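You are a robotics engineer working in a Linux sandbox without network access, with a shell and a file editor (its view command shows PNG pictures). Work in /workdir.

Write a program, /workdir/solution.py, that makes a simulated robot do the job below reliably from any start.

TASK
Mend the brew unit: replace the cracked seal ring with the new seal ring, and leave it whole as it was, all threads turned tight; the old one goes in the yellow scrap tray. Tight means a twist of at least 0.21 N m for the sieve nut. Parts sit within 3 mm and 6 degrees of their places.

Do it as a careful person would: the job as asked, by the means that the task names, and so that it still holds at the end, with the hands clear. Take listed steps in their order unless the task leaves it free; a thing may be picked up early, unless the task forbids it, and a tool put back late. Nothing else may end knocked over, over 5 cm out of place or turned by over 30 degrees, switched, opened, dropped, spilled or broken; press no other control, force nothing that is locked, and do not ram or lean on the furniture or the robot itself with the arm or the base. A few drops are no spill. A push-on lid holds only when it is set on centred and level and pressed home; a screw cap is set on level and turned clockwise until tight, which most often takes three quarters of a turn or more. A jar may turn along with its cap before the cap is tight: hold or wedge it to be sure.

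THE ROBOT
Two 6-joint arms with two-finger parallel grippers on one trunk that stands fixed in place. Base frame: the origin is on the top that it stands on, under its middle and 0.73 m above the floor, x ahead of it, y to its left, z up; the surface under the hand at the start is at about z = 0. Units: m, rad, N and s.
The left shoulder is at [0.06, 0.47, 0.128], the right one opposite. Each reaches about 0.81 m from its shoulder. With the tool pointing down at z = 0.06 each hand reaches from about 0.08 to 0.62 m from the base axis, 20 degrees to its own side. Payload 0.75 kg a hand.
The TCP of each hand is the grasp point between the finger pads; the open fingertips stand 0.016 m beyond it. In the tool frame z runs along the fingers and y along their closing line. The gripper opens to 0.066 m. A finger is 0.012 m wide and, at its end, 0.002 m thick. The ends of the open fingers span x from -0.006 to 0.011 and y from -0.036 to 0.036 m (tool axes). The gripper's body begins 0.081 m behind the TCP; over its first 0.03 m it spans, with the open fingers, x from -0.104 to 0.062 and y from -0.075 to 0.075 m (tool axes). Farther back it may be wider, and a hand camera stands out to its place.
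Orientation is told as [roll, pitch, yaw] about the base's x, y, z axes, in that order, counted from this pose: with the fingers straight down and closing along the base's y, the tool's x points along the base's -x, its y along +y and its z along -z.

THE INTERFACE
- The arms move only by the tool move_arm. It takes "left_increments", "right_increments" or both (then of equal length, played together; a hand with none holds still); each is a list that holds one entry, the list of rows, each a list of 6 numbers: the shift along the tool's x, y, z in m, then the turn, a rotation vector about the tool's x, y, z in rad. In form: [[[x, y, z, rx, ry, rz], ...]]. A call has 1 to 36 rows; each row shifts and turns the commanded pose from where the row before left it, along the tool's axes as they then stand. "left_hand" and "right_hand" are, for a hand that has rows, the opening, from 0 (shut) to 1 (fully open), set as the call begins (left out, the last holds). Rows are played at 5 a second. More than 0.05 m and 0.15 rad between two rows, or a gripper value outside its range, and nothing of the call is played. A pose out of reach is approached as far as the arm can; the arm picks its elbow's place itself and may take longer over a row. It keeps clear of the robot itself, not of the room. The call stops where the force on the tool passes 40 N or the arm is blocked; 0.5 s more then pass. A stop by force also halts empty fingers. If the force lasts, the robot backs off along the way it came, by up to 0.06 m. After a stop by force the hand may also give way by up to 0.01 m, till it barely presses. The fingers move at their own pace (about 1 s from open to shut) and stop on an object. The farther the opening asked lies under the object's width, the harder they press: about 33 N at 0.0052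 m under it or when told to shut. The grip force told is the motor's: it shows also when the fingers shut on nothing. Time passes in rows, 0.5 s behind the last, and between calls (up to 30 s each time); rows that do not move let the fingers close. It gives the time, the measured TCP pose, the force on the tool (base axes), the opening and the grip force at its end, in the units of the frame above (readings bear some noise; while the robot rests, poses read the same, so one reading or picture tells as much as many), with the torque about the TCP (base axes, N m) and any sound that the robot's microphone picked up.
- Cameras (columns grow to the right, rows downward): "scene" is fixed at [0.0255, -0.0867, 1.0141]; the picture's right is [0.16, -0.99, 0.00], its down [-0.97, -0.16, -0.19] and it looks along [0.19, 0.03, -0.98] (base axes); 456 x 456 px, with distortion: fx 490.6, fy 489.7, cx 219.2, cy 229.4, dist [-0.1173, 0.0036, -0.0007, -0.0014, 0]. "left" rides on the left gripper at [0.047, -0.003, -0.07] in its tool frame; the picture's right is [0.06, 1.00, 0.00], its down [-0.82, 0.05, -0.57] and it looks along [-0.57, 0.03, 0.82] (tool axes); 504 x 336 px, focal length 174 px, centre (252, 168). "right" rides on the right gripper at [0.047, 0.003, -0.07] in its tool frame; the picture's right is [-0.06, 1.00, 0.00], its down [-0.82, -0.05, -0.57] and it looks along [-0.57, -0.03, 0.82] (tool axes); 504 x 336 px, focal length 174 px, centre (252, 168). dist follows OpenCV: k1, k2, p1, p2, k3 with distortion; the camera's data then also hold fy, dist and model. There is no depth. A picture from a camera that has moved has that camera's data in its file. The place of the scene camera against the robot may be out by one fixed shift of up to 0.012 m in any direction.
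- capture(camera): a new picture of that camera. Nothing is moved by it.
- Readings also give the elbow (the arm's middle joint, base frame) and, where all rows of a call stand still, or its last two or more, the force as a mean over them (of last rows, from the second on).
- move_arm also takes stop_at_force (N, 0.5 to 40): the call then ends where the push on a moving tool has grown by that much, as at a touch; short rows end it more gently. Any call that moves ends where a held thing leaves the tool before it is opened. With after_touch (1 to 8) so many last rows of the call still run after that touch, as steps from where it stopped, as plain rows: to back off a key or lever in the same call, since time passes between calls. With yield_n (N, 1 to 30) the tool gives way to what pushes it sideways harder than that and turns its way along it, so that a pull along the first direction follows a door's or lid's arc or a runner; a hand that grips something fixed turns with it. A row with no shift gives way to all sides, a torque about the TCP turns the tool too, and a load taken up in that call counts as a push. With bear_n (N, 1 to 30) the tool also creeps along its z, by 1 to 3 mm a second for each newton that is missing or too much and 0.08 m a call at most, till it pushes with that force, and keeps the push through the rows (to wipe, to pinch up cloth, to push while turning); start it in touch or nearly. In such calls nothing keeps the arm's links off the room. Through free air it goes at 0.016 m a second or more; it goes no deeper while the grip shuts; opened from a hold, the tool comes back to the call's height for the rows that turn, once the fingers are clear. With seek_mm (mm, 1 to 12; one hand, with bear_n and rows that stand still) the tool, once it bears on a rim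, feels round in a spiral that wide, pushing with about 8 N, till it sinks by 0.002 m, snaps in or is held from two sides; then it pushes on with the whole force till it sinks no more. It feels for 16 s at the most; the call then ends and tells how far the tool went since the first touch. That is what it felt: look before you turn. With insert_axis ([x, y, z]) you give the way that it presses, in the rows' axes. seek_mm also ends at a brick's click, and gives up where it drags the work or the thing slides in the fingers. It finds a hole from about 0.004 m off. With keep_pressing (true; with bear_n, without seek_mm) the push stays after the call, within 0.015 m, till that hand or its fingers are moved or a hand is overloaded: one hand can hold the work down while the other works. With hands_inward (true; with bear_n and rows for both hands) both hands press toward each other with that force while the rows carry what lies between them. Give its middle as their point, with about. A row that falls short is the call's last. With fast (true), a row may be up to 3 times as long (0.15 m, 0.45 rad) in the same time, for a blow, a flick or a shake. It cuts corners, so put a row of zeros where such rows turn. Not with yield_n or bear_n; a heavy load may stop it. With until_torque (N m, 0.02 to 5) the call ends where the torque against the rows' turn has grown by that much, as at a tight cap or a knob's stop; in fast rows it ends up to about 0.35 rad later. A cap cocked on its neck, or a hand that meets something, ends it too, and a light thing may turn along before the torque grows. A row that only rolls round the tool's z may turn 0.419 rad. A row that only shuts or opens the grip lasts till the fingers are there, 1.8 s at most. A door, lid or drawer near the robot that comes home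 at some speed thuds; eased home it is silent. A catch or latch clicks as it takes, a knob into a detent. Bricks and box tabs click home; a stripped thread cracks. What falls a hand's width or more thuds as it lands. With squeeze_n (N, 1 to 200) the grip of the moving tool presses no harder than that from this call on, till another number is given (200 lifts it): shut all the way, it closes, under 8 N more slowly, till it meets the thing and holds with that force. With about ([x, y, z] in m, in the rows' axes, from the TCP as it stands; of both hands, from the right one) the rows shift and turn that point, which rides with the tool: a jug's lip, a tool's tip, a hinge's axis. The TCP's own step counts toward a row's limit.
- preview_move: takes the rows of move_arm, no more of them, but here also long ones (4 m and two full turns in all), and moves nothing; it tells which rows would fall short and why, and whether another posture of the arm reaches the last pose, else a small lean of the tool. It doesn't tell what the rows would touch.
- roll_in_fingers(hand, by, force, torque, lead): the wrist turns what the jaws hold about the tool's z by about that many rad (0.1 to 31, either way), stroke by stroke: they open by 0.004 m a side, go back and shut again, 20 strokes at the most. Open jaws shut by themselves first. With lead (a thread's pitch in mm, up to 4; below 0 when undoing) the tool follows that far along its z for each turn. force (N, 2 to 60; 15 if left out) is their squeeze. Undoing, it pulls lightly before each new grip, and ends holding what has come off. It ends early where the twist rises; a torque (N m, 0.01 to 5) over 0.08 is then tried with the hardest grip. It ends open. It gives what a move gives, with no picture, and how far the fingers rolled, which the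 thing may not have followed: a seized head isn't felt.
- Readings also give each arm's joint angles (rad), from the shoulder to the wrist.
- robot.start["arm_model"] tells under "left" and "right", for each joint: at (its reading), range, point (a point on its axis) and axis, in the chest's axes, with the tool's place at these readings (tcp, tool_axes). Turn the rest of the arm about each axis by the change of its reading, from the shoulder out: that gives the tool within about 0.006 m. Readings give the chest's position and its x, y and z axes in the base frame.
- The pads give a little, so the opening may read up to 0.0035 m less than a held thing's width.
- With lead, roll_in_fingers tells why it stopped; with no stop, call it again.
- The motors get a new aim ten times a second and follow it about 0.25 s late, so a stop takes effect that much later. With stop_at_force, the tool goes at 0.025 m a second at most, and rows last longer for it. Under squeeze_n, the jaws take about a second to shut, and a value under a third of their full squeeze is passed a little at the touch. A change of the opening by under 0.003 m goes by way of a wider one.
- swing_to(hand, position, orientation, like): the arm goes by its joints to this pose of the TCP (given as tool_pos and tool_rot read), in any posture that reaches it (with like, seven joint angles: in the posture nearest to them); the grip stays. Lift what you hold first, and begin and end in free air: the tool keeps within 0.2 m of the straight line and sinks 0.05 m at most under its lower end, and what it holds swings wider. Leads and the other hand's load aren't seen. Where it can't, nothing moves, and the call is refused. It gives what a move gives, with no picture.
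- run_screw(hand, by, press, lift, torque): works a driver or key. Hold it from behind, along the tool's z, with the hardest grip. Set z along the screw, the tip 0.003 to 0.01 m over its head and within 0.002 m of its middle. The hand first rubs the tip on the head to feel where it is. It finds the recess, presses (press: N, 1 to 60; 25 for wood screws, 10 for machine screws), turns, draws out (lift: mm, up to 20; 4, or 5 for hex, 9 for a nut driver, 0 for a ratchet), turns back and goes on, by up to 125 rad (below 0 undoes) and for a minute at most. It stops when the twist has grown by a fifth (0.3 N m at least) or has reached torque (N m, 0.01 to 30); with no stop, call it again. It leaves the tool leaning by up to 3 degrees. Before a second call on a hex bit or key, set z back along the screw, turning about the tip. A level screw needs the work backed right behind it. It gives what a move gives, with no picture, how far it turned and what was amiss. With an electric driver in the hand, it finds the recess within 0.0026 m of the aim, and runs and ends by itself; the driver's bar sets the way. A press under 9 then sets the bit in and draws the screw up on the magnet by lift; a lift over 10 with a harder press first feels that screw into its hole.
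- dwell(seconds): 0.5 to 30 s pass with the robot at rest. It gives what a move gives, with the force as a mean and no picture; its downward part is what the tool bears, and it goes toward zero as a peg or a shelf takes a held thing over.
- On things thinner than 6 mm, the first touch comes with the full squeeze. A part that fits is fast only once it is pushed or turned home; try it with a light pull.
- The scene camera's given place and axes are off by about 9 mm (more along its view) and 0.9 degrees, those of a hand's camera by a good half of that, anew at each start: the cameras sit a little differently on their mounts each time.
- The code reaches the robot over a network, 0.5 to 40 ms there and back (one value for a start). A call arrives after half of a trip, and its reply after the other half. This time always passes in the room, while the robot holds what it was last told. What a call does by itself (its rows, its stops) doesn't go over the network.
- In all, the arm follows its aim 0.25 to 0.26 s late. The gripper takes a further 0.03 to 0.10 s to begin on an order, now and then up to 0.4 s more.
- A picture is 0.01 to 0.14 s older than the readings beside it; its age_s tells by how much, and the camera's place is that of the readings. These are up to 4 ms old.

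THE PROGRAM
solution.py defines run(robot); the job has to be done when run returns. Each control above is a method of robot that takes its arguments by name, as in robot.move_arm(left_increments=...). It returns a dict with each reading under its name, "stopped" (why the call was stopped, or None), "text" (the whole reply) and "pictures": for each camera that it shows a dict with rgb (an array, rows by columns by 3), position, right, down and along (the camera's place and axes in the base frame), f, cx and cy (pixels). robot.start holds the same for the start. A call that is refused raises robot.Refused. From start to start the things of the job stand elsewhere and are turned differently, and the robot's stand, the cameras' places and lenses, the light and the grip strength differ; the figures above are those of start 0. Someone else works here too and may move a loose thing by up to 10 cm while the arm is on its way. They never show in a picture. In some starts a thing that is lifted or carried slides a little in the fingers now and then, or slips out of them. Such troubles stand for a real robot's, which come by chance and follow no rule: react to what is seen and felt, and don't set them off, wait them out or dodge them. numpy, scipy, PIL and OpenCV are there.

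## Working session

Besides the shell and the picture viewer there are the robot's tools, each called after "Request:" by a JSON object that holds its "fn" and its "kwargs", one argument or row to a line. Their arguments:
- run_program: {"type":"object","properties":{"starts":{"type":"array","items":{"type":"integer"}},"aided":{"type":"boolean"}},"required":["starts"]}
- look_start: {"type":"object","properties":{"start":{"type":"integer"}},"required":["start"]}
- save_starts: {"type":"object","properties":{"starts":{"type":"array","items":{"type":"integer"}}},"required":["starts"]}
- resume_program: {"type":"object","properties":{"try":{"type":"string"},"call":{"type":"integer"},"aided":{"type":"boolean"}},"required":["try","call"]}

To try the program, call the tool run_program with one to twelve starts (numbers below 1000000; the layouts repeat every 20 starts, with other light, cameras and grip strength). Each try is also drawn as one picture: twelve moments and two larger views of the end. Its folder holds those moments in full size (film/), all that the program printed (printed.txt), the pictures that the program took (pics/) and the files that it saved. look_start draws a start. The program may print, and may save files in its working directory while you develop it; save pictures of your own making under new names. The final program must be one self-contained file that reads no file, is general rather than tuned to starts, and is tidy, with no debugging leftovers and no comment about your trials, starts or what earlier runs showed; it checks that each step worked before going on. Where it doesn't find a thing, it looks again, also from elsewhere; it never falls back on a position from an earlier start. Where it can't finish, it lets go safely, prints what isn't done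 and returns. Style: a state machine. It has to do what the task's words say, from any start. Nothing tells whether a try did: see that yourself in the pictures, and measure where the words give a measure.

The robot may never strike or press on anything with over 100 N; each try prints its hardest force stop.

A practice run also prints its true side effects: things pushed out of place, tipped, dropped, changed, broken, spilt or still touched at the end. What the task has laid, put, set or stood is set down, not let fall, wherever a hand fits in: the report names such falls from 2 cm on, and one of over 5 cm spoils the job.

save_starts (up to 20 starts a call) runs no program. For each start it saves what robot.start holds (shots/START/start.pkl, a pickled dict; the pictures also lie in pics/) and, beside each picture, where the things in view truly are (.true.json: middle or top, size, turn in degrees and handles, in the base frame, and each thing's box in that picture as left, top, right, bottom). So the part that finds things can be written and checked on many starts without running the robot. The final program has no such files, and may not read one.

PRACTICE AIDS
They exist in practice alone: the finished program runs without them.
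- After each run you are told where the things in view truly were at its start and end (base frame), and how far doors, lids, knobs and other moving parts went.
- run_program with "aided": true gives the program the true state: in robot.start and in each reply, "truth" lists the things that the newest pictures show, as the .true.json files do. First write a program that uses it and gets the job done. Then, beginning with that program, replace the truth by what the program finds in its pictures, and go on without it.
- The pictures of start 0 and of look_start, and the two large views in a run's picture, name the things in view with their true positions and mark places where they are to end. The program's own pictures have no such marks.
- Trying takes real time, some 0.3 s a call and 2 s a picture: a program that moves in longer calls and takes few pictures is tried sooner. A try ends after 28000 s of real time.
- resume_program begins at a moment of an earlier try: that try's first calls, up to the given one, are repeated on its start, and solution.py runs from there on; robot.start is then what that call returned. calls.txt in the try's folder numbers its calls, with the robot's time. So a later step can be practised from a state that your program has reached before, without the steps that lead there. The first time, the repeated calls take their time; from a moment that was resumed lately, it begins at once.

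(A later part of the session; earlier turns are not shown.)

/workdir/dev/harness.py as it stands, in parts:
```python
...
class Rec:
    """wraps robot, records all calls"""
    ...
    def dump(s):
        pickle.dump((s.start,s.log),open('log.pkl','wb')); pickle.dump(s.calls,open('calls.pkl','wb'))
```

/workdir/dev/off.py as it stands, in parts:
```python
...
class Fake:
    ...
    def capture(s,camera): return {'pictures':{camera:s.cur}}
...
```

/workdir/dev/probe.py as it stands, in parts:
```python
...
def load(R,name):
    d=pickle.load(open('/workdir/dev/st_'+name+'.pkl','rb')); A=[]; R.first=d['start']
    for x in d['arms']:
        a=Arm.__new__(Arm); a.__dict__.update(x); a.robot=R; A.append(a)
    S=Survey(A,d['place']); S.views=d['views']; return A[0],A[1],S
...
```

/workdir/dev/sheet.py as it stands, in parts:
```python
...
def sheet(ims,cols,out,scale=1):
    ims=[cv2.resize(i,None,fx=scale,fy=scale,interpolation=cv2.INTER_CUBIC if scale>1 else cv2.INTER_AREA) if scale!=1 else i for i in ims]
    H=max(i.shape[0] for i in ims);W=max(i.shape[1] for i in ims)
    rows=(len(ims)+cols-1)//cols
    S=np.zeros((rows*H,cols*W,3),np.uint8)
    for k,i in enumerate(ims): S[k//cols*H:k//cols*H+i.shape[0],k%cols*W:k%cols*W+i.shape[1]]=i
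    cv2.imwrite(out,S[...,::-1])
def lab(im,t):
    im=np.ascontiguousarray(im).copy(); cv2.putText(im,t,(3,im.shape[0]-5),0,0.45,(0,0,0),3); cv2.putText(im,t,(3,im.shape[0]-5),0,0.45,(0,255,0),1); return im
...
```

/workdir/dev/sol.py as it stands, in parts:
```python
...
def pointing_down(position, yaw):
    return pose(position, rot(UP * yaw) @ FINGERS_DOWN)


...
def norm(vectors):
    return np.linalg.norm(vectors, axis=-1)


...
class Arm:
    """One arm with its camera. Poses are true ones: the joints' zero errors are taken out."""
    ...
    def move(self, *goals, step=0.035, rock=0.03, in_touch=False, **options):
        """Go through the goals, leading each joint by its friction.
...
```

```bash
cd /workdir && cat dev/harness.py dev/probe.py dev/off.py dev/build.py dev/sheet.py dev/crop.py; cat solution.py
```

```text
import pickle, numpy as np
np.set_printoptions(precision=2,suppress=True,linewidth=200)
class Rec:
    """wraps robot, records all calls"""
    def __init__(s,robot): s.r=robot; s.start=robot.start; s.Refused=robot.Refused; s.log=[]; s.calls=[]; s.last=robot.start; s.tag=''
    def __getattr__(s,n):
        f=getattr(s.r,n)
        def g(**k):
            r=f(**k); s.calls.append((n,k,{a:b for a,b in r.items() if a!='pictures'}))
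            if n=='capture': s.log.append(dict(tag=s.tag,h=k['camera'],r=s.last,pic=r['pictures'][k['camera']],truth=r.get('truth'),call=len(s.calls)))
            elif 't' in r: s.last=r
            return r
        return g
    def truth(s,name):
        for t in s.log[-1]['truth'] or []:
            if t['name']==name: return t
    def dump(s):
        pickle.dump((s.start,s.log),open('log.pkl','wb')); pickle.dump(s.calls,open('calls.pkl','wb'))
from sol import *
from harness import Rec
def full(eye): return np.vstack([unit_edges(eye),circle(.0141,.1248,36),circle(.0246,.1091,36)])
def show(a,tag,G=None):
    r=a.reply;h=a.side
    print(tag,r['t'],(a.tool[:3,3]*1000).round(1),'' if G is None else (gap(G,a.tool)*1000).round(1),'F',r.get(h+'_mean force',r[h+'_force']),r[h+'_wrist_torque'],'w',r[h+'_width'],r[h+'_finger_force'],r['stopped'] or '')
def setup(R):
    L,Rt=Arm(R,'left'),Arm(R,'right')
    n=np.array([t for t in R.start['truth'] if t['name']=='sieve nut'][0]['centre']); n[2]=0
    S=Survey([L,Rt],[n[0],n[1],0])
    for k,(d,yaw) in enumerate((([-.01,-.03,.26],0),([-.03,0,.2],.5),([.01,0,.2],-.7),([0,0,.17],0))):
        L.move(pointing_down(S.unit[:3,3]+d,yaw),rest=2); p=L.look()
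        g=inv(p.camera)@S.unit
        f=search_unit(p,g,full) if k==0 else p.fit(full,lambda x:g@twist(x),[.01]*3+[.03]*3,(8,6,4,3,2,2))
        S.add(L,f); print(f.hits,round(f.share,2),f.x*1000,np.degrees(L.zeros))
    return L,Rt,S
def see(L,S,ed=unit_edges):
    p=L.look(); g=inv(p.camera)@S.unit
    f=p.fit(ed,lambda x:g@twist(x),[.002]*3+[.006]*3)
    return p.camera@f.frame,f
def settle(L,G,n=4,tol=.0006,v=False):
    for i in range(n):
        e=gap(L.tool,G)
        if norm(e[:3])<tol: break
        L.move(G,rock=.03)
        if v: show(L,'  s',G)

def nutz(L,S):
    p=L.look(); g=inv(p.camera)@S.unit
    f=p.fit(unit_edges,lambda x:g@twist(x),[.002]*3+[.006]*3)
    fs=[p.fit(lambda e:circle(.0141,.1248,48),lambda x:f.frame@twist(x),[.002,.002,.02,.01,.01,.001],(3,2,2),[0,0,z,0,0,0]) for z in np.arange(0,.02,.002)]
    b=max(fs,key=lambda f:f.hits)
    return p.camera@f.frame,b
import pickle
def save(L,Rt,S,R,name):
    pickle.dump(dict(start=R.start if 'arm_model' in R.start else R.first,arms=[{k:v for k,v in a.__dict__.items() if k!='robot'} for a in (L,Rt)],views=S.views,place=S.place),open('/workdir/dev/st_'+name+'.pkl','wb')); print('SAVED',name,'after call',len(R.calls))
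def load(R,name):
    d=pickle.load(open('/workdir/dev/st_'+name+'.pkl','rb')); A=[]; R.first=d['start']
    for x in d['arms']:
        a=Arm.__new__(Arm); a.__dict__.update(x); a.robot=R; A.append(a)
    S=Survey(A,d['place']); S.views=d['views']; return A[0],A[1],S
def extra(L): return [l for l in L.reply['text'].split('\n') if not l.startswith(('left_','right_','chest','t:','left j','right j'))]
def tr(R,n):
    t=R.truth(n); return t and (t['centre'],t['tilt'],t['foot_top_z'],t['yaw'])
def pick(L,R,part,c):
    L.move(at_height(L.tool,.17),pointing_down([c[0],c[1],.17],0),pointing_down([c[0],c[1],.06],0)); p=L.look()
    f=search_part(p,part,inv(p.camera)@pose(c),.01,.004); P=p.camera@f.frame
    G=pointing_down(P[:3,3]+[0 if part is NUT else .002,0,part.grasp],0); L.move(raised(G,.012)); L.move(G,step=.004); L.settle(G); L.grip(0); L.move(raised(G,.03),step=.01)
    return held(L,part,inv(G)@P)[0]
def held(L,part,H):
    p=L.look(); f=search_part(p,part,inv(L.mount)@H,.003,.003,(-.1,0,.1)); print('  held',f.x*1000,round(f.share,2)); p.hide_part(part,f.frame)
    return L.mount@f.frame,p
def ed(eye): return np.vstack([unit_edges(eye),turned_edges(PISTON_RIMS[1:2],eye)])
def over(L,S,part,H,z,yaw=0):
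    G=pointing_down(S.unit[:3,3]+[0,0,z+part.grasp],yaw); L.move(G)
    H,p=held(L,part,H); g=inv(p.camera)@S.unit; f=p.fit(unit_edges,lambda x:g@twist(x),[.002]*3+[.004]*3); U=p.camera@f.frame; print('  unit',f.x*1000,f.hits)
    return H,U
def goal(H,U,z,off=(0,0),yaw=0):
    G=pointing_down([0,0,0],yaw); G[:3,3]=apply(U,[*off,z])-G[:3,:3]@H[:3,3]; return G
from sol import *
import pickle
from edge0 import draw,sheet,lab
np.set_printoptions(precision=2,suppress=True,linewidth=200)
class Fake:
    def __init__(s,start): s.start=start
    def capture(s,camera): return {'pictures':{camera:s.cur}}
def replay(run,start,arms=None):
    st,log=pickle.load(open(f'/workdir/runs/{run}/log.pkl','rb'))
    if len(st.get('pictures',()))<3: st=pickle.load(open(f'/workdir/shots/{start}/start.pkl','rb'))
    F=Fake(st); A={h:Arm(F,h) for h in ('left','right')}
    for h in A: F.cur=st['pictures'][h]; A[h].look()
    def pic(i):
        l=log[i]; a=A[l['h']]; a.take(l['r']); F.cur=l['pic']; return a,a.look()
    return A,log,pic
def masked(p): return (p.rgb*np.where(p.free[...,None]>0,1,[1,.5,.5])+np.where(p.free[...,None]>0,0,[30,0,0])).clip(0,255).astype(np.uint8)
def bundle(views,g0,fixed,its=10):
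    names=list(g0); g=np.array([g0[n] for n in names])/1000; gi=g.copy()
    for it in range(its):
        D=dict(zip(names,g)); pw=np.array([1e14 if n in fixed else 1e6 for n in names]); H=np.diag(pw); bb=pw*(gi-g); keep=[]; allr=[]
        for V in views:
            p=V['p'];T=V['T'];eye=inv(T)[:3,3]; E,vis=V['m'](D,eye); u,nn=p.trace(T,E); r,ok=p.nearest_edges(u,nn,3 if it<3 else 2); ok&=vis&(p.sample(p.free,u)>0)
            w=ok/(1+(r/(1.5 if it<3 else .6))**2)**2*4; allr+=list(r[ok]); V['u']=u[vis]
            A=np.array([((p.pixels(apply(T@twist(1e-5*e),E[:,:3]))-u)*nn).sum(1)/1e-5 for e in np.eye(6)]).T
            B=np.array([((p.pixels(apply(T,V['m'](dict(zip(names,g+1e-5*e)),eye)[0][:,:3]))-u)*nn).sum(1)/1e-5 for e in np.eye(len(g))]).T
            P=np.diag(1/np.square(V['sig'])); x=untwist(inv(V['T0'])@T)
            Ai=np.linalg.inv(A.T@(A*w[:,None])+P); AB=A.T@(B*w[:,None]); ar=A.T@(w*r)-P@x
            H+=B.T@(B*w[:,None])-AB.T@Ai@AB; bb+=B.T@(w*r)-AB.T@Ai@ar; keep.append((Ai,AB,ar))
        dg=np.linalg.solve(H,bb); g+=dg
        for V,(Ai,AB,ar) in zip(views,keep): V['T']=V['T']@twist(Ai@(ar-AB@dg))
    print(dict(zip(names,(g*1000).round(2).tolist())),np.median(np.abs(allr))); print(np.sqrt(np.diag(np.linalg.inv(H)))*1000)
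    return dict(zip(names,g))
def rims(rs,eye):
    E=[];V=[]
    for r,z,half in rs:
        rim=circle(r,z,48 if r>.008 else 16); f=(rim[:,:2]@eye[:2]/r-r)/norm(eye-UP*z); E.append(rim); V.append({'near':f>.03,'far':f<0,'both':f<9}[half])
    return np.vstack(E),np.hstack(V)
import glob
src=''.join(open(f).read() for f in sorted(glob.glob('/workdir/src/*.py')))
open('/workdir/dev/sol.py','w').write(src)
import sys,pickle,cv2,numpy as np
def sheet(ims,cols,out,scale=1):
    ims=[cv2.resize(i,None,fx=scale,fy=scale,interpolation=cv2.INTER_CUBIC if scale>1 else cv2.INTER_AREA) if scale!=1 else i for i in ims]
    H=max(i.shape[0] for i in ims);W=max(i.shape[1] for i in ims)
    rows=(len(ims)+cols-1)//cols
    S=np.zeros((rows*H,cols*W,3),np.uint8)
    for k,i in enumerate(ims): S[k//cols*H:k//cols*H+i.shape[0],k%cols*W:k%cols*W+i.shape[1]]=i
    cv2.imwrite(out,S[...,::-1])
def lab(im,t):
    im=np.ascontiguousarray(im).copy(); cv2.putText(im,t,(3,im.shape[0]-5),0,0.45,(0,0,0),3); cv2.putText(im,t,(3,im.shape[0]-5),0,0.45,(0,255,0),1); return im
if __name__=='__main__':
    st,log=pickle.load(open(sys.argv[1]+'/log.pkl','rb'))
    idx=eval(sys.argv[2]) if len(sys.argv)>2 and sys.argv[2] else range(len(log))
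    sheet([lab(log[i]['pic']['rgb'],f"{i} {log[i]['tag']}") for i in idx if i<len(log)],int(sys.argv[3]) if len(sys.argv)>3 else 4,'/workdir/v/s.png',float(sys.argv[4]) if len(sys.argv)>4 else 1)
import sys,pickle
from sheet import *
st,log=pickle.load(open(sys.argv[1]+'/log.pkl','rb')); idx=eval(sys.argv[2]); x0,x1,y0,y1=eval(sys.argv[5]) if len(sys.argv)>5 else (160,350,50,300)
sc=float(sys.argv[4])
sheet([lab(cv2.resize(log[i]['pic']['rgb'][y0:y1,x0:x1],None,fx=sc,fy=sc,interpolation=cv2.INTER_CUBIC),f"{i} {log[i]['tag']}") for i in idx if i<len(log)],int(sys.argv[3]),'/workdir/v/s.png')
import sys; sys.path.insert(0,'/workdir/dev')
from probe import *
def run(robot):
    R=Rec(robot)
    try:
        for h,s in (('left',1),('right',-1)):
            A=Arm(R,h); A.move(at_height(A.tool,.32),pointing_down([.27,.43*s,.32],0)); R.capture(camera=h)
        R.capture(camera='scene'); A.grip(0); print(A.read('finger_force'))
    finally: R.dump()
```

View /workdir/start0/pics/000_scene.png

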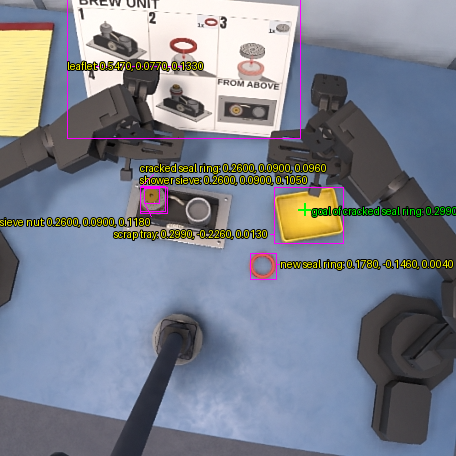

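```bash
cd /workdir && cat shots/0/pics/000_scene.true.json | head -c 3000; echo; cat > dev/t13.py <<'E'
import pickle,sys
from sheet import *
ims=[]
for s in eval(sys.argv[1]):
    st=pickle.load(open(f'/workdir/shots/{s}/start.pkl','rb'))
    for c in ('left','right'):
        ims.append(lab(st['pictures'][c]['rgb'],f'{s} {c}'))
    ims.append(lab(cv2.resize(st['pictures']['scene']['rgb'],(336,336)),f'{s} scene'))
sheet(ims,6,'/workdir/v/s.png',0.62)
E
cd dev && python3 t13.py "range(10)"
```

```text
{"time_s": 0.0, "things": [{"name": "new seal ring", "centre": [0.178, -0.146, 0.004], "size": [0.054, 0.054, 0.008], "yaw": 31.0, "tilt": 0, "foot_top_z": [0.0, 0.008], "box": [250, 253, 276, 279]}, {"name": "shower sieve", "centre": [0.26, 0.09, 0.105], "size": [0.049, 0.047, 0.01], "yaw": -90.0, "tilt": 0, "foot_top_z": [0.1, 0.11], "box": [140, 186, 165, 211]}, {"name": "sieve nut", "centre": [0.26, 0.09, 0.118], "size": [0.028, 0.027, 0.016], "yaw": -90.0, "tilt": 0, "foot_top_z": [0.11, 0.126], "box": [144, 188, 159, 203]}, {"name": "cracked seal ring", "centre": [0.26, 0.09, 0.096], "size": [0.054, 0.054, 0.008], "yaw": -90.0, "tilt": 0, "foot_top_z": [0.092, 0.1], "box": [140, 187, 167, 213]}, {"name": "yellow scrap tray", "top": [0.299, -0.226, 0.004], "size": [0.124, 0.094], "yaw": -71.0}, {"name": "scrap tray", "centre": [0.299, -0.226, 0.013], "size": [0.13, 0.1, 0.025], "yaw": -71.0, "tilt": 0, "foot_top_z": [0.0, 0.025], "box": [274, 187, 343, 243]}, {"name": "leaflet", "centre": [0.547, 0.077, 0.133], "size": [0.42, 0.193, 0.265], "yaw": -86.0, "tilt": 0, "foot_top_z": [0.0, 0.265], "box": [67, -11, 300, 138]}]}
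```

View /workdir/v/s.png

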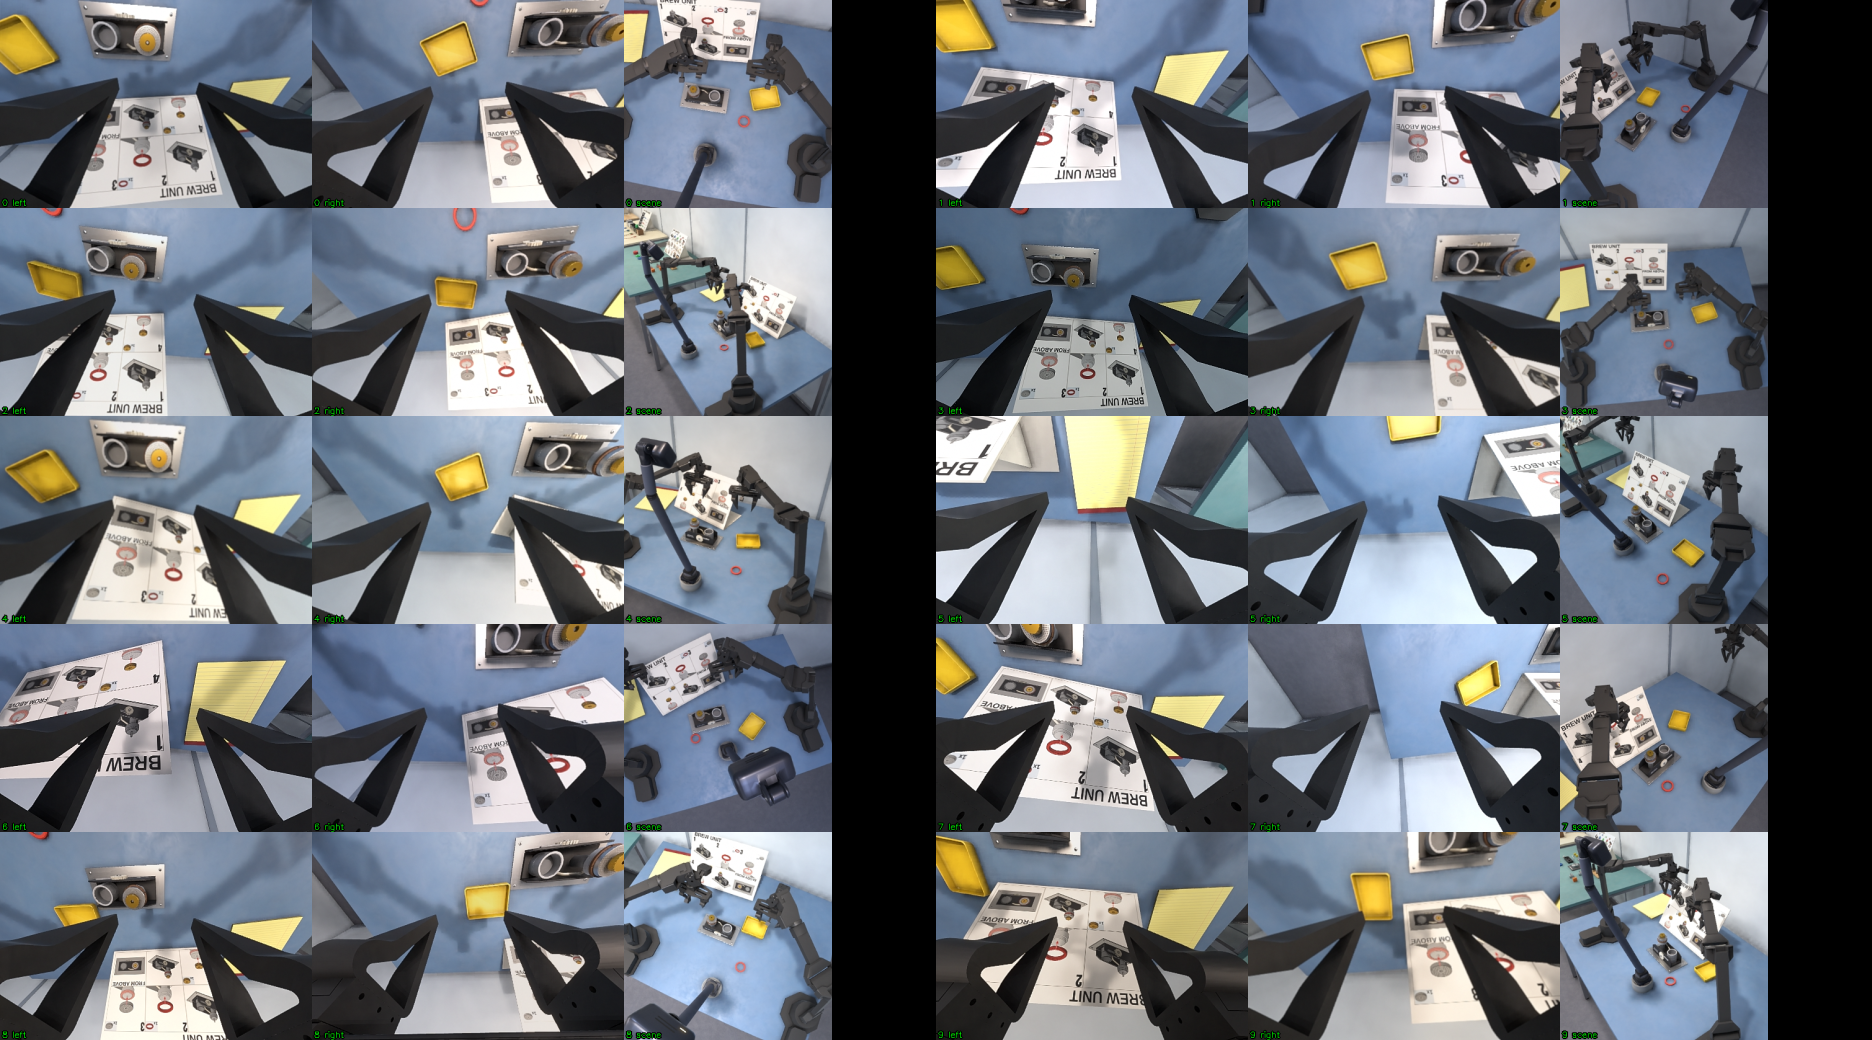

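```bash
cd /workdir/dev && cat > t14.py <<'E'
import pickle,json,numpy as np
for s in range(20):
    T={}
    for k in range(s,80,20):
      for c in ('scene','left','right'):
        for t in json.load(open(f'/workdir/shots/{k}/pics/000_{c}.true.json'))['things']: T.setdefault(t['name'],t)
    st=pickle.load(open(f'/workdir/shots/{s}/start.pkl','rb'))
    g=lambda n:(T[n]['centre'][:2]) if n in T else None
    sl=np.array(st['arm_model']['left']['point'][1])[:2]; sr=np.array(st['arm_model']['right']['point'][1])[:2]
    d=lambda n:tuple(round(float(np.linalg.norm(np.array(g(n))-x)),2) for x in (sl,sr))
    print(s,'nut',g('sieve nut'),d('sieve nut'),'ring',g('new seal ring'),d('new seal ring'),'tray',g('scrap tray'),T['scrap tray']['yaw'],d('scrap tray'),'leaf',g('leaflet'),T['leaflet']['yaw'],'L',np.round(st['left_tool_pos'],2),'R',np.round(st['right_tool_pos'],2), [n for n in T if n not in('sieve nut','new seal ring','scrap tray','leaflet','yellow scrap tray','shower sieve','cracked seal ring')])
print(st['arm_model']['left'])
E
python3 t14.py; python3 t13.py "range(10,20)"
```

```text
0 nut [0.26, 0.09] (0.43, 0.59) ring [0.178, -0.146] (0.63, 0.34) tray [0.299, -0.226] -71.0 (0.74, 0.34) leaf [0.547, 0.077] -86.0 L [0.27 0.09 0.28] R [ 0.3  -0.19  0.28] []
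1 nut [0.21, 0.14] (0.36, 0.63) ring [0.056, -0.171] (0.64, 0.3) tray [0.288, -0.131] -83.0 (0.64, 0.41) leaf [0.503, 0.071] -96.0 L [0.3  0.18 0.3 ] R [ 0.28 -0.08  0.27] []
2 nut [0.31, 0.14] (0.41, 0.66) ring [0.211, -0.063] (0.55, 0.43) tray [0.406, -0.112] -101.0 (0.68, 0.5) leaf [0.614, 0.04] -82.0 L [0.3  0.19 0.28] R [ 0.28 -0.07  0.27] []
3 nut [0.31, 0.09] (0.45, 0.61) ring [0.16, -0.044] (0.52, 0.44) tray [0.323, -0.271] -78.0 (0.79, 0.33) leaf [0.611, 0.132] -96.0 L [0.27 0.11 0.31] R [ 0.32 -0.15  0.28] []
4 nut [0.31, 0.14] (0.41, 0.66) ring [0.158, -0.167] (0.64, 0.32) tray [0.379, -0.155] -69.0 (0.7, 0.45) leaf [0.574, 0.194] -105.0 L [0.33 0.12 0.27] R [ 0.32 -0.15  0.28] []
5 nut [0.16, 0.09] (0.39, 0.57) ring [0.026, -0.26] (0.73, 0.21) tray [0.211, -0.247] -87.0 (0.73, 0.27) leaf [0.35, 0.158] -86.0 L [0.4  0.47 0.3 ] R [ 0.32 -0.27  0.31] ['notepad']
6 nut [0.21, 0.09] (0.41, 0.58) ring [0.118, 0.15] (0.33, 0.62) tray [0.097, -0.171] -53.0 (0.64, 0.3) leaf [0.447, 0.122] -74.0 L [0.36 0.32 0.28] R [ 0.28 -0.07  0.27] ['notepad']
7 nut [0.26, 0.14] (0.39, 0.64) ring [0.138, 0.153] (0.33, 0.63) tray [0.367, -0.182] -62.0 (0.72, 0.42) leaf [0.46, 0.184] -96.0 L [0.34 0.25 0.28] R [ 0.3  -0.47  0.33] ['notepad']
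8 nut [0.31, 0.14] (0.41, 0.66) ring [0.16, -0.091] (0.57, 0.39) tray [0.398, -0.08] -89.0 (0.65, 0.52) leaf [0.641, 0.208] -87.0 L [0.29 0.2  0.28] R [ 0.33 -0.12  0.28] []
9 nut [0.21, 0.14] (0.36, 0.63) ring [0.123, -0.057] (0.53, 0.42) tray [0.324, -0.118] -5.0 (0.64, 0.44) leaf [0.447, 0.175] -90.0 L [0.33 0.25 0.28] R [ 0.29 -0.03  0.28] ['notepad']
10 nut [0.21, 0.09] (0.41, 0.58) ring [0.141, -0.158] (0.63, 0.32) tray [0.268, -0.225] -109.0 (0.73, 0.32) leaf [0.46, 0.01] -88.0 L [0.28 0.07 0.27] R [ 0.29 -0.2   0.28] []
11 nut [0.31, 0.14] (0.41, 0.66) ring [0.218, -0.059] (0.55, 0.44) tray [0.418, -0.158] -93.0 (0.72, 0.47) leaf [0.562, 0.146] -86.0 L [0.29 0.2  0.28] R [ 0.27 -0.09  0.28] []
12 nut [0.31, 0.14] (0.41, 0.66) ring [0.194, 0.011] (0.48, 0.5) tray [0.319, -0.083] -93.0 (0.61, 0.47) leaf [0.597, 0.141] -85.0 L [0.32 0.27 0.3 ] R [ 0.28 -0.06  0.27] []
13 nut [0.21, 0.04] (0.46, 0.53) ring [0.047, -0.145] (0.62, 0.33) tray [0.254, -0.231] -97.0 (0.73, 0.31) leaf [0.463, -0.091] -92.0 L [0.4  0.47 0.27] R [ 0.36 -0.3   0.28] ['notepad']
14 nut [0.31, 0.14] (0.41, 0.66) ring [0.128, -0.017] (0.49, 0.46) tray [0.377, -0.127] -101.0 (0.68, 0.47) leaf [0.619, 0.135] -97.0 L [0.29 0.2  0.28] R [ 0.29 -0.05  0.27] []
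15 nut [0.26, 0.14] (0.39, 0.64) ring [0.124, -0.066] (0.54, 0.41) tray [0.225, -0.216] -122.0 (0.71, 0.3) leaf [0.517, 0.099] -92.0 L [0.31 0.17 0.28] R [ 0.28 -0.06  0.28] []
16 nut [0.26, 0.14] (0.39, 0.64) ring [0.179, -0.128] (0.61, 0.36) tray [0.347, -0.2] -71.0 (0.73, 0.39) leaf [0.532, 0.147] -81.0 L [0.32 0.14 0.28] R [ 0.28 -0.08  0.27] []
17 nut [0.26, 0.14] (0.39, 0.64) ring [0.163, -0.195] (0.67, 0.29) tray [0.314, -0.144] -126.0 (0.66, 0.41) leaf [0.554, 0.033] -83.0 L [0.31 0.18 0.28] R [ 0.33 -0.13  0.27] []
18 nut [0.31, 0.14] (0.41, 0.66) ring [0.244, -0.11] (0.61, 0.4) tray [0.385, -0.185] -70.0 (0.73, 0.43) leaf [0.542, 0.164] -73.0 L [0.32 0.15 0.28] R [ 0.28 -0.08  0.28] []
19 nut [0.21, 0.04] (0.46, 0.53) ring [0.036, -0.111] (0.58, 0.36) tray [0.324, -0.221] -74.0 (0.74, 0.36) leaf [0.524, 0.022] -87.0 L [0.28 0.07 0.27] R [ 0.3  -0.19  0.28] []
{'at': [1.07163, 0.43249, 0.0, 0.80355, 0.0, 1.923, 1.06517], 'range': [[-3.05433, 3.05433], [-1.81514, 1.22173], [0.0, 0.0], [0.03491, 3.10669], [-3.05433, 3.05433], [-1.8326, 2.19911], [-3.05433, 3.05433]], 'point': [[0.06, 0.47, -0.048], [0.06, 0.47, 0.0], [0.06, 0.47, 0.0], [0.1461, 0.3121, 0.2474], [0.2365, 0.1463, 0.3132], [0.2817, 0.0634, 0.346], [0.2809, 0.065, 0.2413]], 'axis': [[0.0, 0.0, -1.0], [0.8779, 0.4788, 0.0], [0.0, 0.0, 0.0], [0.8779, 0.4788, 0.0], [-0.4522, 0.8292, -0.3285], [0.8779, 0.4788, 0.0001], [0.0083, -0.0153, 0.9998]], 'slides': [False, False, False, False, False, False, False], 'tcp': [0.2802, 0.0664, 0.1463], 'tool_axes': [[-1.0, 0.0055, 0.0076], [0.0056, 0.9999, 0.0153], [-0.0075, 0.0153, -0.9999]]}
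```

View /workdir/v/s.png

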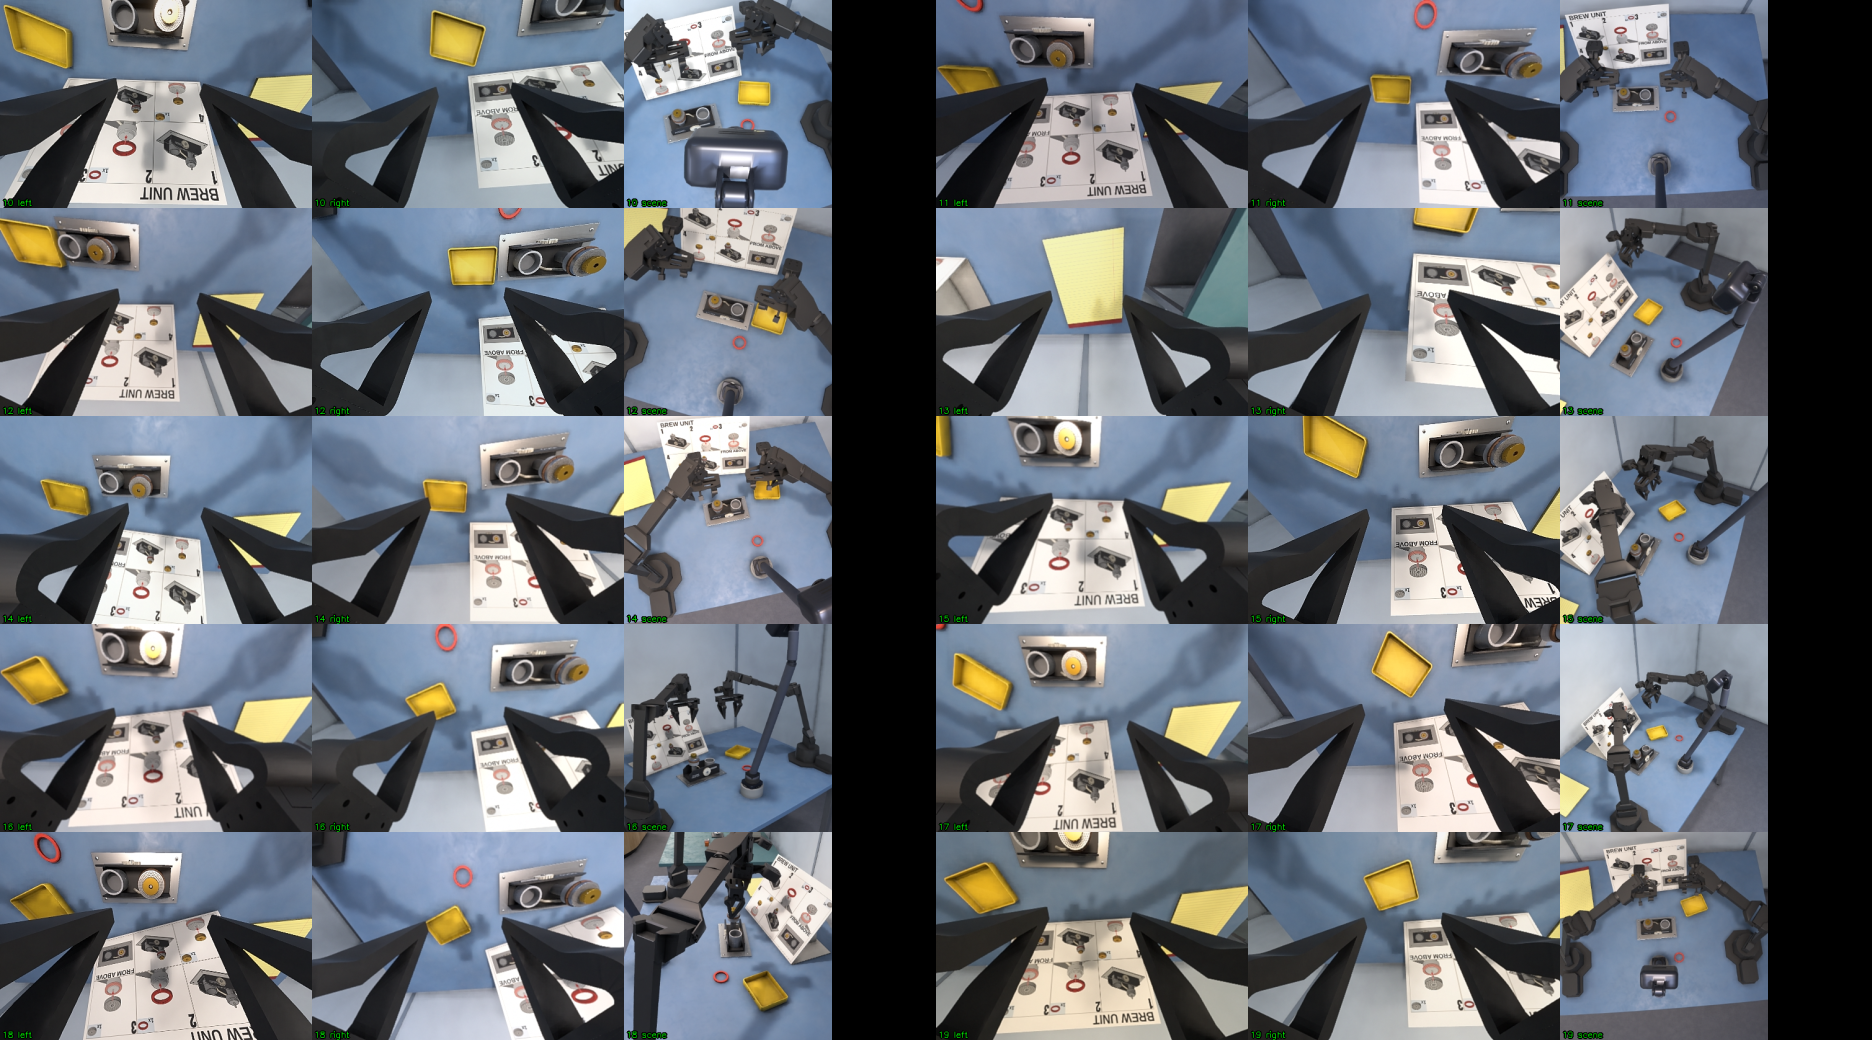

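```bash
cd /workdir && cat > solution.py <<'E'
import sys; sys.path.insert(0,'/workdir/dev')
from probe import *
def run(robot):
    R=Rec(robot)
    try:
        A={h:Arm(R,h) for h in ('left','right')}
        for h,s in (('left',1),('right',-1)):
            A[h].move(pointing_down([.22,.31*s,.29],-1.5*s),step=.045); R.capture(camera=h)
        for h,s in (('right',-1),('left',1)):
            A[h].move(pointing_down([.2,.12*s,.29],-1.5*s),step=.045); R.capture(camera=h)
            A[h].move(pointing_down([.2,.12*s,.29],-0.3*s),step=.045); R.capture(camera=h)
            if h=='right': A[h].move(pointing_down([.22,.31*s,.29],-1.5*s),step=.045)
    finally: R.dump()
E
```

```text
(no output)
```

Request:
{"fn": "run_program", "kwargs": {
  "starts": [0,1,2,3,4,5,6,7,8,9],
  "aided": true
}}

```text
start 0: the program ran to its end; ended at 22 s after 13 calls; force stops 0; side effects: none; picture: runs/022_start0/film.png
truly, at the start (base frame, m): new seal ring middle [0.178, -0.146, 0.004], turned 31.0 degrees; shower sieve middle [0.26, 0.09, 0.105], turned -90.0 degrees; sieve nut middle [0.26, 0.09, 0.118], turned -90.0 degrees; cracked seal ring middle [0.26, 0.09, 0.096], turned -90.0 degrees; yellow scrap tray top [0.299, -0.226, 0.004], turned -71.0 degrees; scrap tray middle [0.299, -0.226, 0.013], turned -71.0 degrees; leaflet middle [0.547, 0.077, 0.133], turned -86.0 degrees
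truly, at the end (base frame, m): new seal ring middle [0.178, -0.146, 0.004], turned 31.0 degrees; shower sieve middle [0.26, 0.09, 0.105], turned -90.0 degrees; sieve nut middle [0.26, 0.09, 0.118], turned -90.0 degrees; cracked seal ring middle [0.26, 0.09, 0.096], turned -90.0 degrees; yellow scrap tray top [0.299, -0.226, 0.004], turned -71.0 degrees; scrap tray middle [0.299, -0.226, 0.013], turned -71.0 degrees; leaflet middle [0.547, 0.077, 0.133], turned -86.0 degrees

start 1: the program ran to its end; ended at 22 s after 13 calls; force stops 0; side effects: none; picture: runs/022_start1/film.png
truly, at the start (base frame, m): new seal ring middle [0.056, -0.171, 0.004], turned -69.0 degrees; shower sieve middle [0.21, 0.14, 0.105], turned -90.0 degrees; sieve nut middle [0.21, 0.14, 0.118], turned -90.0 degrees; cracked seal ring middle [0.21, 0.14, 0.096], turned -90.0 degrees; yellow scrap tray top [0.288, -0.131, 0.004], turned -83.0 degrees; scrap tray middle [0.288, -0.131, 0.013], turned -83.0 degrees; leaflet middle [0.503, 0.071, 0.133], turned -96.0 degrees
truly, at the end (base frame, m): new seal ring middle [0.056, -0.171, 0.004], turned -69.0 degrees; shower sieve middle [0.21, 0.14, 0.105], turned -90.0 degrees; sieve nut middle [0.21, 0.14, 0.118], turned -90.0 degrees; cracked seal ring middle [0.21, 0.14, 0.096], turned -90.0 degrees; yellow scrap tray top [0.288, -0.131, 0.004], turned -83.0 degrees; scrap tray middle [0.288, -0.131, 0.013], turned -83.0 degrees; leaflet middle [0.503, 0.071, 0.133], turned -96.0 degrees

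start 2: the program ran to its end; ended at 22 s after 13 calls; force stops 0; side effects: none; picture: runs/022_start2/film.png
truly, at the start (base frame, m): new seal ring middle [0.211, -0.063, 0.004], turned -75.0 degrees; shower sieve middle [0.31, 0.14, 0.105], turned -90.0 degrees; sieve nut middle [0.31, 0.14, 0.118], turned -90.0 degrees; cracked seal ring middle [0.31, 0.14, 0.096], turned -90.0 degrees; yellow scrap tray top [0.406, -0.112, 0.004], turned -101.0 degrees; scrap tray middle [0.406, -0.112, 0.013], turned -101.0 degrees; leaflet middle [0.614, 0.04, 0.133], turned -82.0 degrees
truly, at the end (base frame, m): new seal ring middle [0.211, -0.063, 0.004], turned -75.0 degrees; shower sieve middle [0.31, 0.14, 0.105], turned -90.0 degrees; sieve nut middle [0.31, 0.14, 0.118], turned -90.0 degrees; cracked seal ring middle [0.31, 0.14, 0.096], turned -90.0 degrees; yellow scrap tray top [0.406, -0.112, 0.004], turned -101.0 degrees; scrap tray middle [0.406, -0.112, 0.013], turned -101.0 degrees

start 3: the program ran to its end; ended at 23 s after 13 calls; force stops 0; side effects: none; picture: runs/022_start3/film.png
truly, at the start (base frame, m): new seal ring middle [0.16, -0.044, 0.004], turned 23.0 degrees; shower sieve middle [0.31, 0.09, 0.105], turned -90.0 degrees; sieve nut middle [0.31, 0.09, 0.118], turned -90.0 degrees; cracked seal ring middle [0.31, 0.09, 0.096], turned -90.0 degrees; yellow scrap tray top [0.323, -0.271, 0.004], turned -78.0 degrees; scrap tray middle [0.323, -0.271, 0.013], turned -78.0 degrees; leaflet middle [0.611, 0.132, 0.133], turned -96.0 degrees
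truly, at the end (base frame, m): new seal ring middle [0.16, -0.044, 0.004], turned 23.0 degrees; shower sieve middle [0.31, 0.09, 0.105], turned -90.0 degrees; sieve nut middle [0.31, 0.09, 0.118], turned -90.0 degrees; cracked seal ring middle [0.31, 0.09, 0.096], turned -90.0 degrees; yellow scrap tray top [0.323, -0.271, 0.004], turned -78.0 degrees; scrap tray middle [0.323, -0.271, 0.013], turned -78.0 degrees; leaflet middle [0.611, 0.132, 0.133], turned -96.0 degrees

start 4: the program ran to its end; ended at 22 s after 13 calls; force stops 0; side effects: none; picture: runs/022_start4/film.png
truly, at the start (base frame, m): new seal ring middle [0.158, -0.167, 0.004], turned 19.0 degrees; shower sieve middle [0.31, 0.14, 0.105], turned -90.0 degrees; sieve nut middle [0.31, 0.14, 0.118], turned -90.0 degrees; cracked seal ring middle [0.31, 0.14, 0.096], turned -90.0 degrees; yellow scrap tray top [0.379, -0.155, 0.004], turned -69.0 degrees; scrap tray middle [0.379, -0.155, 0.013], turned -69.0 degrees; leaflet middle [0.574, 0.194, 0.133], turned -105.0 degrees
truly, at the end (base frame, m): new seal ring middle [0.158, -0.167, 0.004], turned 19.0 degrees; shower sieve middle [0.31, 0.14, 0.105], turned -90.0 degrees; sieve nut middle [0.31, 0.14, 0.118], turned -90.0 degrees; cracked seal ring middle [0.31, 0.14, 0.096], turned -90.0 degrees; yellow scrap tray top [0.379, -0.155, 0.004], turned -69.0 degrees; scrap tray middle [0.379, -0.155, 0.013], turned -69.0 degrees; leaflet middle [0.574, 0.194, 0.133], turned -105.0 degrees

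start 5: the program ran to its end; ended at 22 s after 13 calls; force stops 0; side effects: none; picture: runs/022_start5/film.png
truly, at the start (base frame, m): new seal ring middle [0.026, -0.26, 0.004], turned -112.0 degrees; shower sieve middle [0.16, 0.09, 0.105], turned -90.0 degrees; sieve nut middle [0.16, 0.09, 0.118], turned -90.0 degrees; cracked seal ring middle [0.16, 0.09, 0.096], turned -90.0 degrees; yellow scrap tray top [0.211, -0.247, 0.004], turned -87.0 degrees; notepad middle [0.42, 0.52, 0.004], turned -83.0 degrees; scrap tray middle [0.211, -0.247, 0.013], turned -87.0 degrees; leaflet middle [0.35, 0.158, 0.133], turned -86.0 degrees
truly, at the end (base frame, m): new seal ring middle [0.026, -0.26, 0.004], turned -112.0 degrees; shower sieve middle [0.16, 0.09, 0.105], turned -90.0 degrees; sieve nut middle [0.16, 0.09, 0.118], turned -90.0 degrees; cracked seal ring middle [0.16, 0.09, 0.096], turned -90.0 degrees; yellow scrap tray top [0.211, -0.247, 0.004], turned -87.0 degrees; leaflet middle [0.35, 0.158, 0.133], turned -86.0 degrees; scrap tray middle [0.211, -0.247, 0.013], turned -87.0 degrees

start 6: the program ran to its end; ended at 22 s after 13 calls; force stops 0; side effects: none; picture: runs/022_start6/film.png
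truly, at the start (base frame, m): new seal ring middle [0.118, 0.15, 0.004], turned -132.0 degrees; shower sieve middle [0.21, 0.09, 0.105], turned -90.0 degrees; sieve nut middle [0.21, 0.09, 0.118], turned -90.0 degrees; cracked seal ring middle [0.21, 0.09, 0.096], turned -90.0 degrees; yellow scrap tray top [0.097, -0.171, 0.004], turned -53.0 degrees; leaflet middle [0.447, 0.122, 0.133], turned -74.0 degrees; scrap tray middle [0.097, -0.171, 0.013], turned -53.0 degrees; notepad middle [0.47, 0.52, 0.004], turned -83.0 degrees
truly, at the end (base frame, m): new seal ring middle [0.118, 0.15, 0.004], turned -132.0 degrees; shower sieve middle [0.21, 0.09, 0.105], turned -90.0 degrees; sieve nut middle [0.21, 0.09, 0.118], turned -90.0 degrees; cracked seal ring middle [0.21, 0.09, 0.096], turned -90.0 degrees; yellow scrap tray top [0.097, -0.171, 0.004], turned -53.0 degrees; leaflet middle [0.447, 0.122, 0.133], turned -74.0 degrees; scrap tray middle [0.097, -0.171, 0.013], turned -53.0 degrees

start 7: the program ran to its end; ended at 22 s after 13 calls; force stops 0; side effects: none; picture: runs/022_start7/film.png
truly, at the start (base frame, m): new seal ring middle [0.138, 0.153, 0.004], turned 7.0 degrees; shower sieve middle [0.26, 0.14, 0.105], turned -90.0 degrees; sieve nut middle [0.26, 0.14, 0.118], turned -90.0 degrees; cracked seal ring middle [0.26, 0.14, 0.096], turned -90.0 degrees; yellow scrap tray top [0.367, -0.182, 0.004], turned -62.0 degrees; leaflet middle [0.46, 0.184, 0.133], turned -96.0 degrees; scrap tray middle [0.367, -0.182, 0.013], turned -62.0 degrees
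truly, at the end (base frame, m): new seal ring middle [0.138, 0.153, 0.004], turned 7.0 degrees; shower sieve middle [0.26, 0.14, 0.105], turned -90.0 degrees; sieve nut middle [0.26, 0.14, 0.118], turned -90.0 degrees; cracked seal ring middle [0.26, 0.14, 0.096], turned -90.0 degrees; leaflet middle [0.46, 0.184, 0.133], turned -96.0 degrees; scrap tray middle [0.367, -0.182, 0.013], turned -62.0 degrees

start 8: the program ran to its end; ended at 23 s after 13 calls; force stops 0; side effects: none; picture: runs/022_start8/film.png
truly, at the start (base frame, m): new seal ring middle [0.16, -0.091, 0.004], turned -34.0 degrees; shower sieve middle [0.31, 0.14, 0.105], turned -90.0 degrees; sieve nut middle [0.31, 0.14, 0.118], turned -90.0 degrees; cracked seal ring middle [0.31, 0.14, 0.096], turned -90.0 degrees; yellow scrap tray top [0.398, -0.08, 0.004], turned -89.0 degrees; scrap tray middle [0.398, -0.08, 0.013], turned -89.0 degrees; leaflet middle [0.641, 0.208, 0.133], turned -87.0 degrees
truly, at the end (base frame, m): new seal ring middle [0.16, -0.091, 0.004], turned -34.0 degrees; shower sieve middle [0.31, 0.14, 0.105], turned -90.0 degrees; sieve nut middle [0.31, 0.14, 0.118], turned -90.0 degrees; cracked seal ring middle [0.31, 0.14, 0.096], turned -90.0 degrees; yellow scrap tray top [0.398, -0.08, 0.004], turned -89.0 degrees; scrap tray middle [0.398, -0.08, 0.013], turned -89.0 degrees

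start 9: the program ran to its end; ended at 22 s after 13 calls; force stops 0; side effects: none; picture: runs/022_start9/film.png
truly, at the start (base frame, m): new seal ring middle [0.123, -0.057, 0.004], turned 64.0 degrees; shower sieve middle [0.21, 0.14, 0.105], turned -90.0 degrees; sieve nut middle [0.21, 0.14, 0.118], turned -90.0 degrees; cracked seal ring middle [0.21, 0.14, 0.096], turned -90.0 degrees; yellow scrap tray top [0.324, -0.118, 0.004], turned -5.0 degrees; leaflet middle [0.447, 0.175, 0.133], turned -90.0 degrees; scrap tray middle [0.324, -0.118, 0.013], turned -5.0 degrees; notepad middle [0.47, 0.57, 0.004], turned -83.0 degrees
truly, at the end (base frame, m): new seal ring middle [0.123, -0.057, 0.004], turned 64.0 degrees; shower sieve middle [0.21, 0.14, 0.105], turned -90.0 degrees; sieve nut middle [0.21, 0.14, 0.118], turned -90.0 degrees; cracked seal ring middle [0.21, 0.14, 0.096], turned -90.0 degrees; yellow scrap tray top [0.324, -0.118, 0.004], turned -5.0 degrees; leaflet middle [0.447, 0.175, 0.133], turned -90.0 degrees; scrap tray middle [0.324, -0.118, 0.013], turned -5.0 degrees
```

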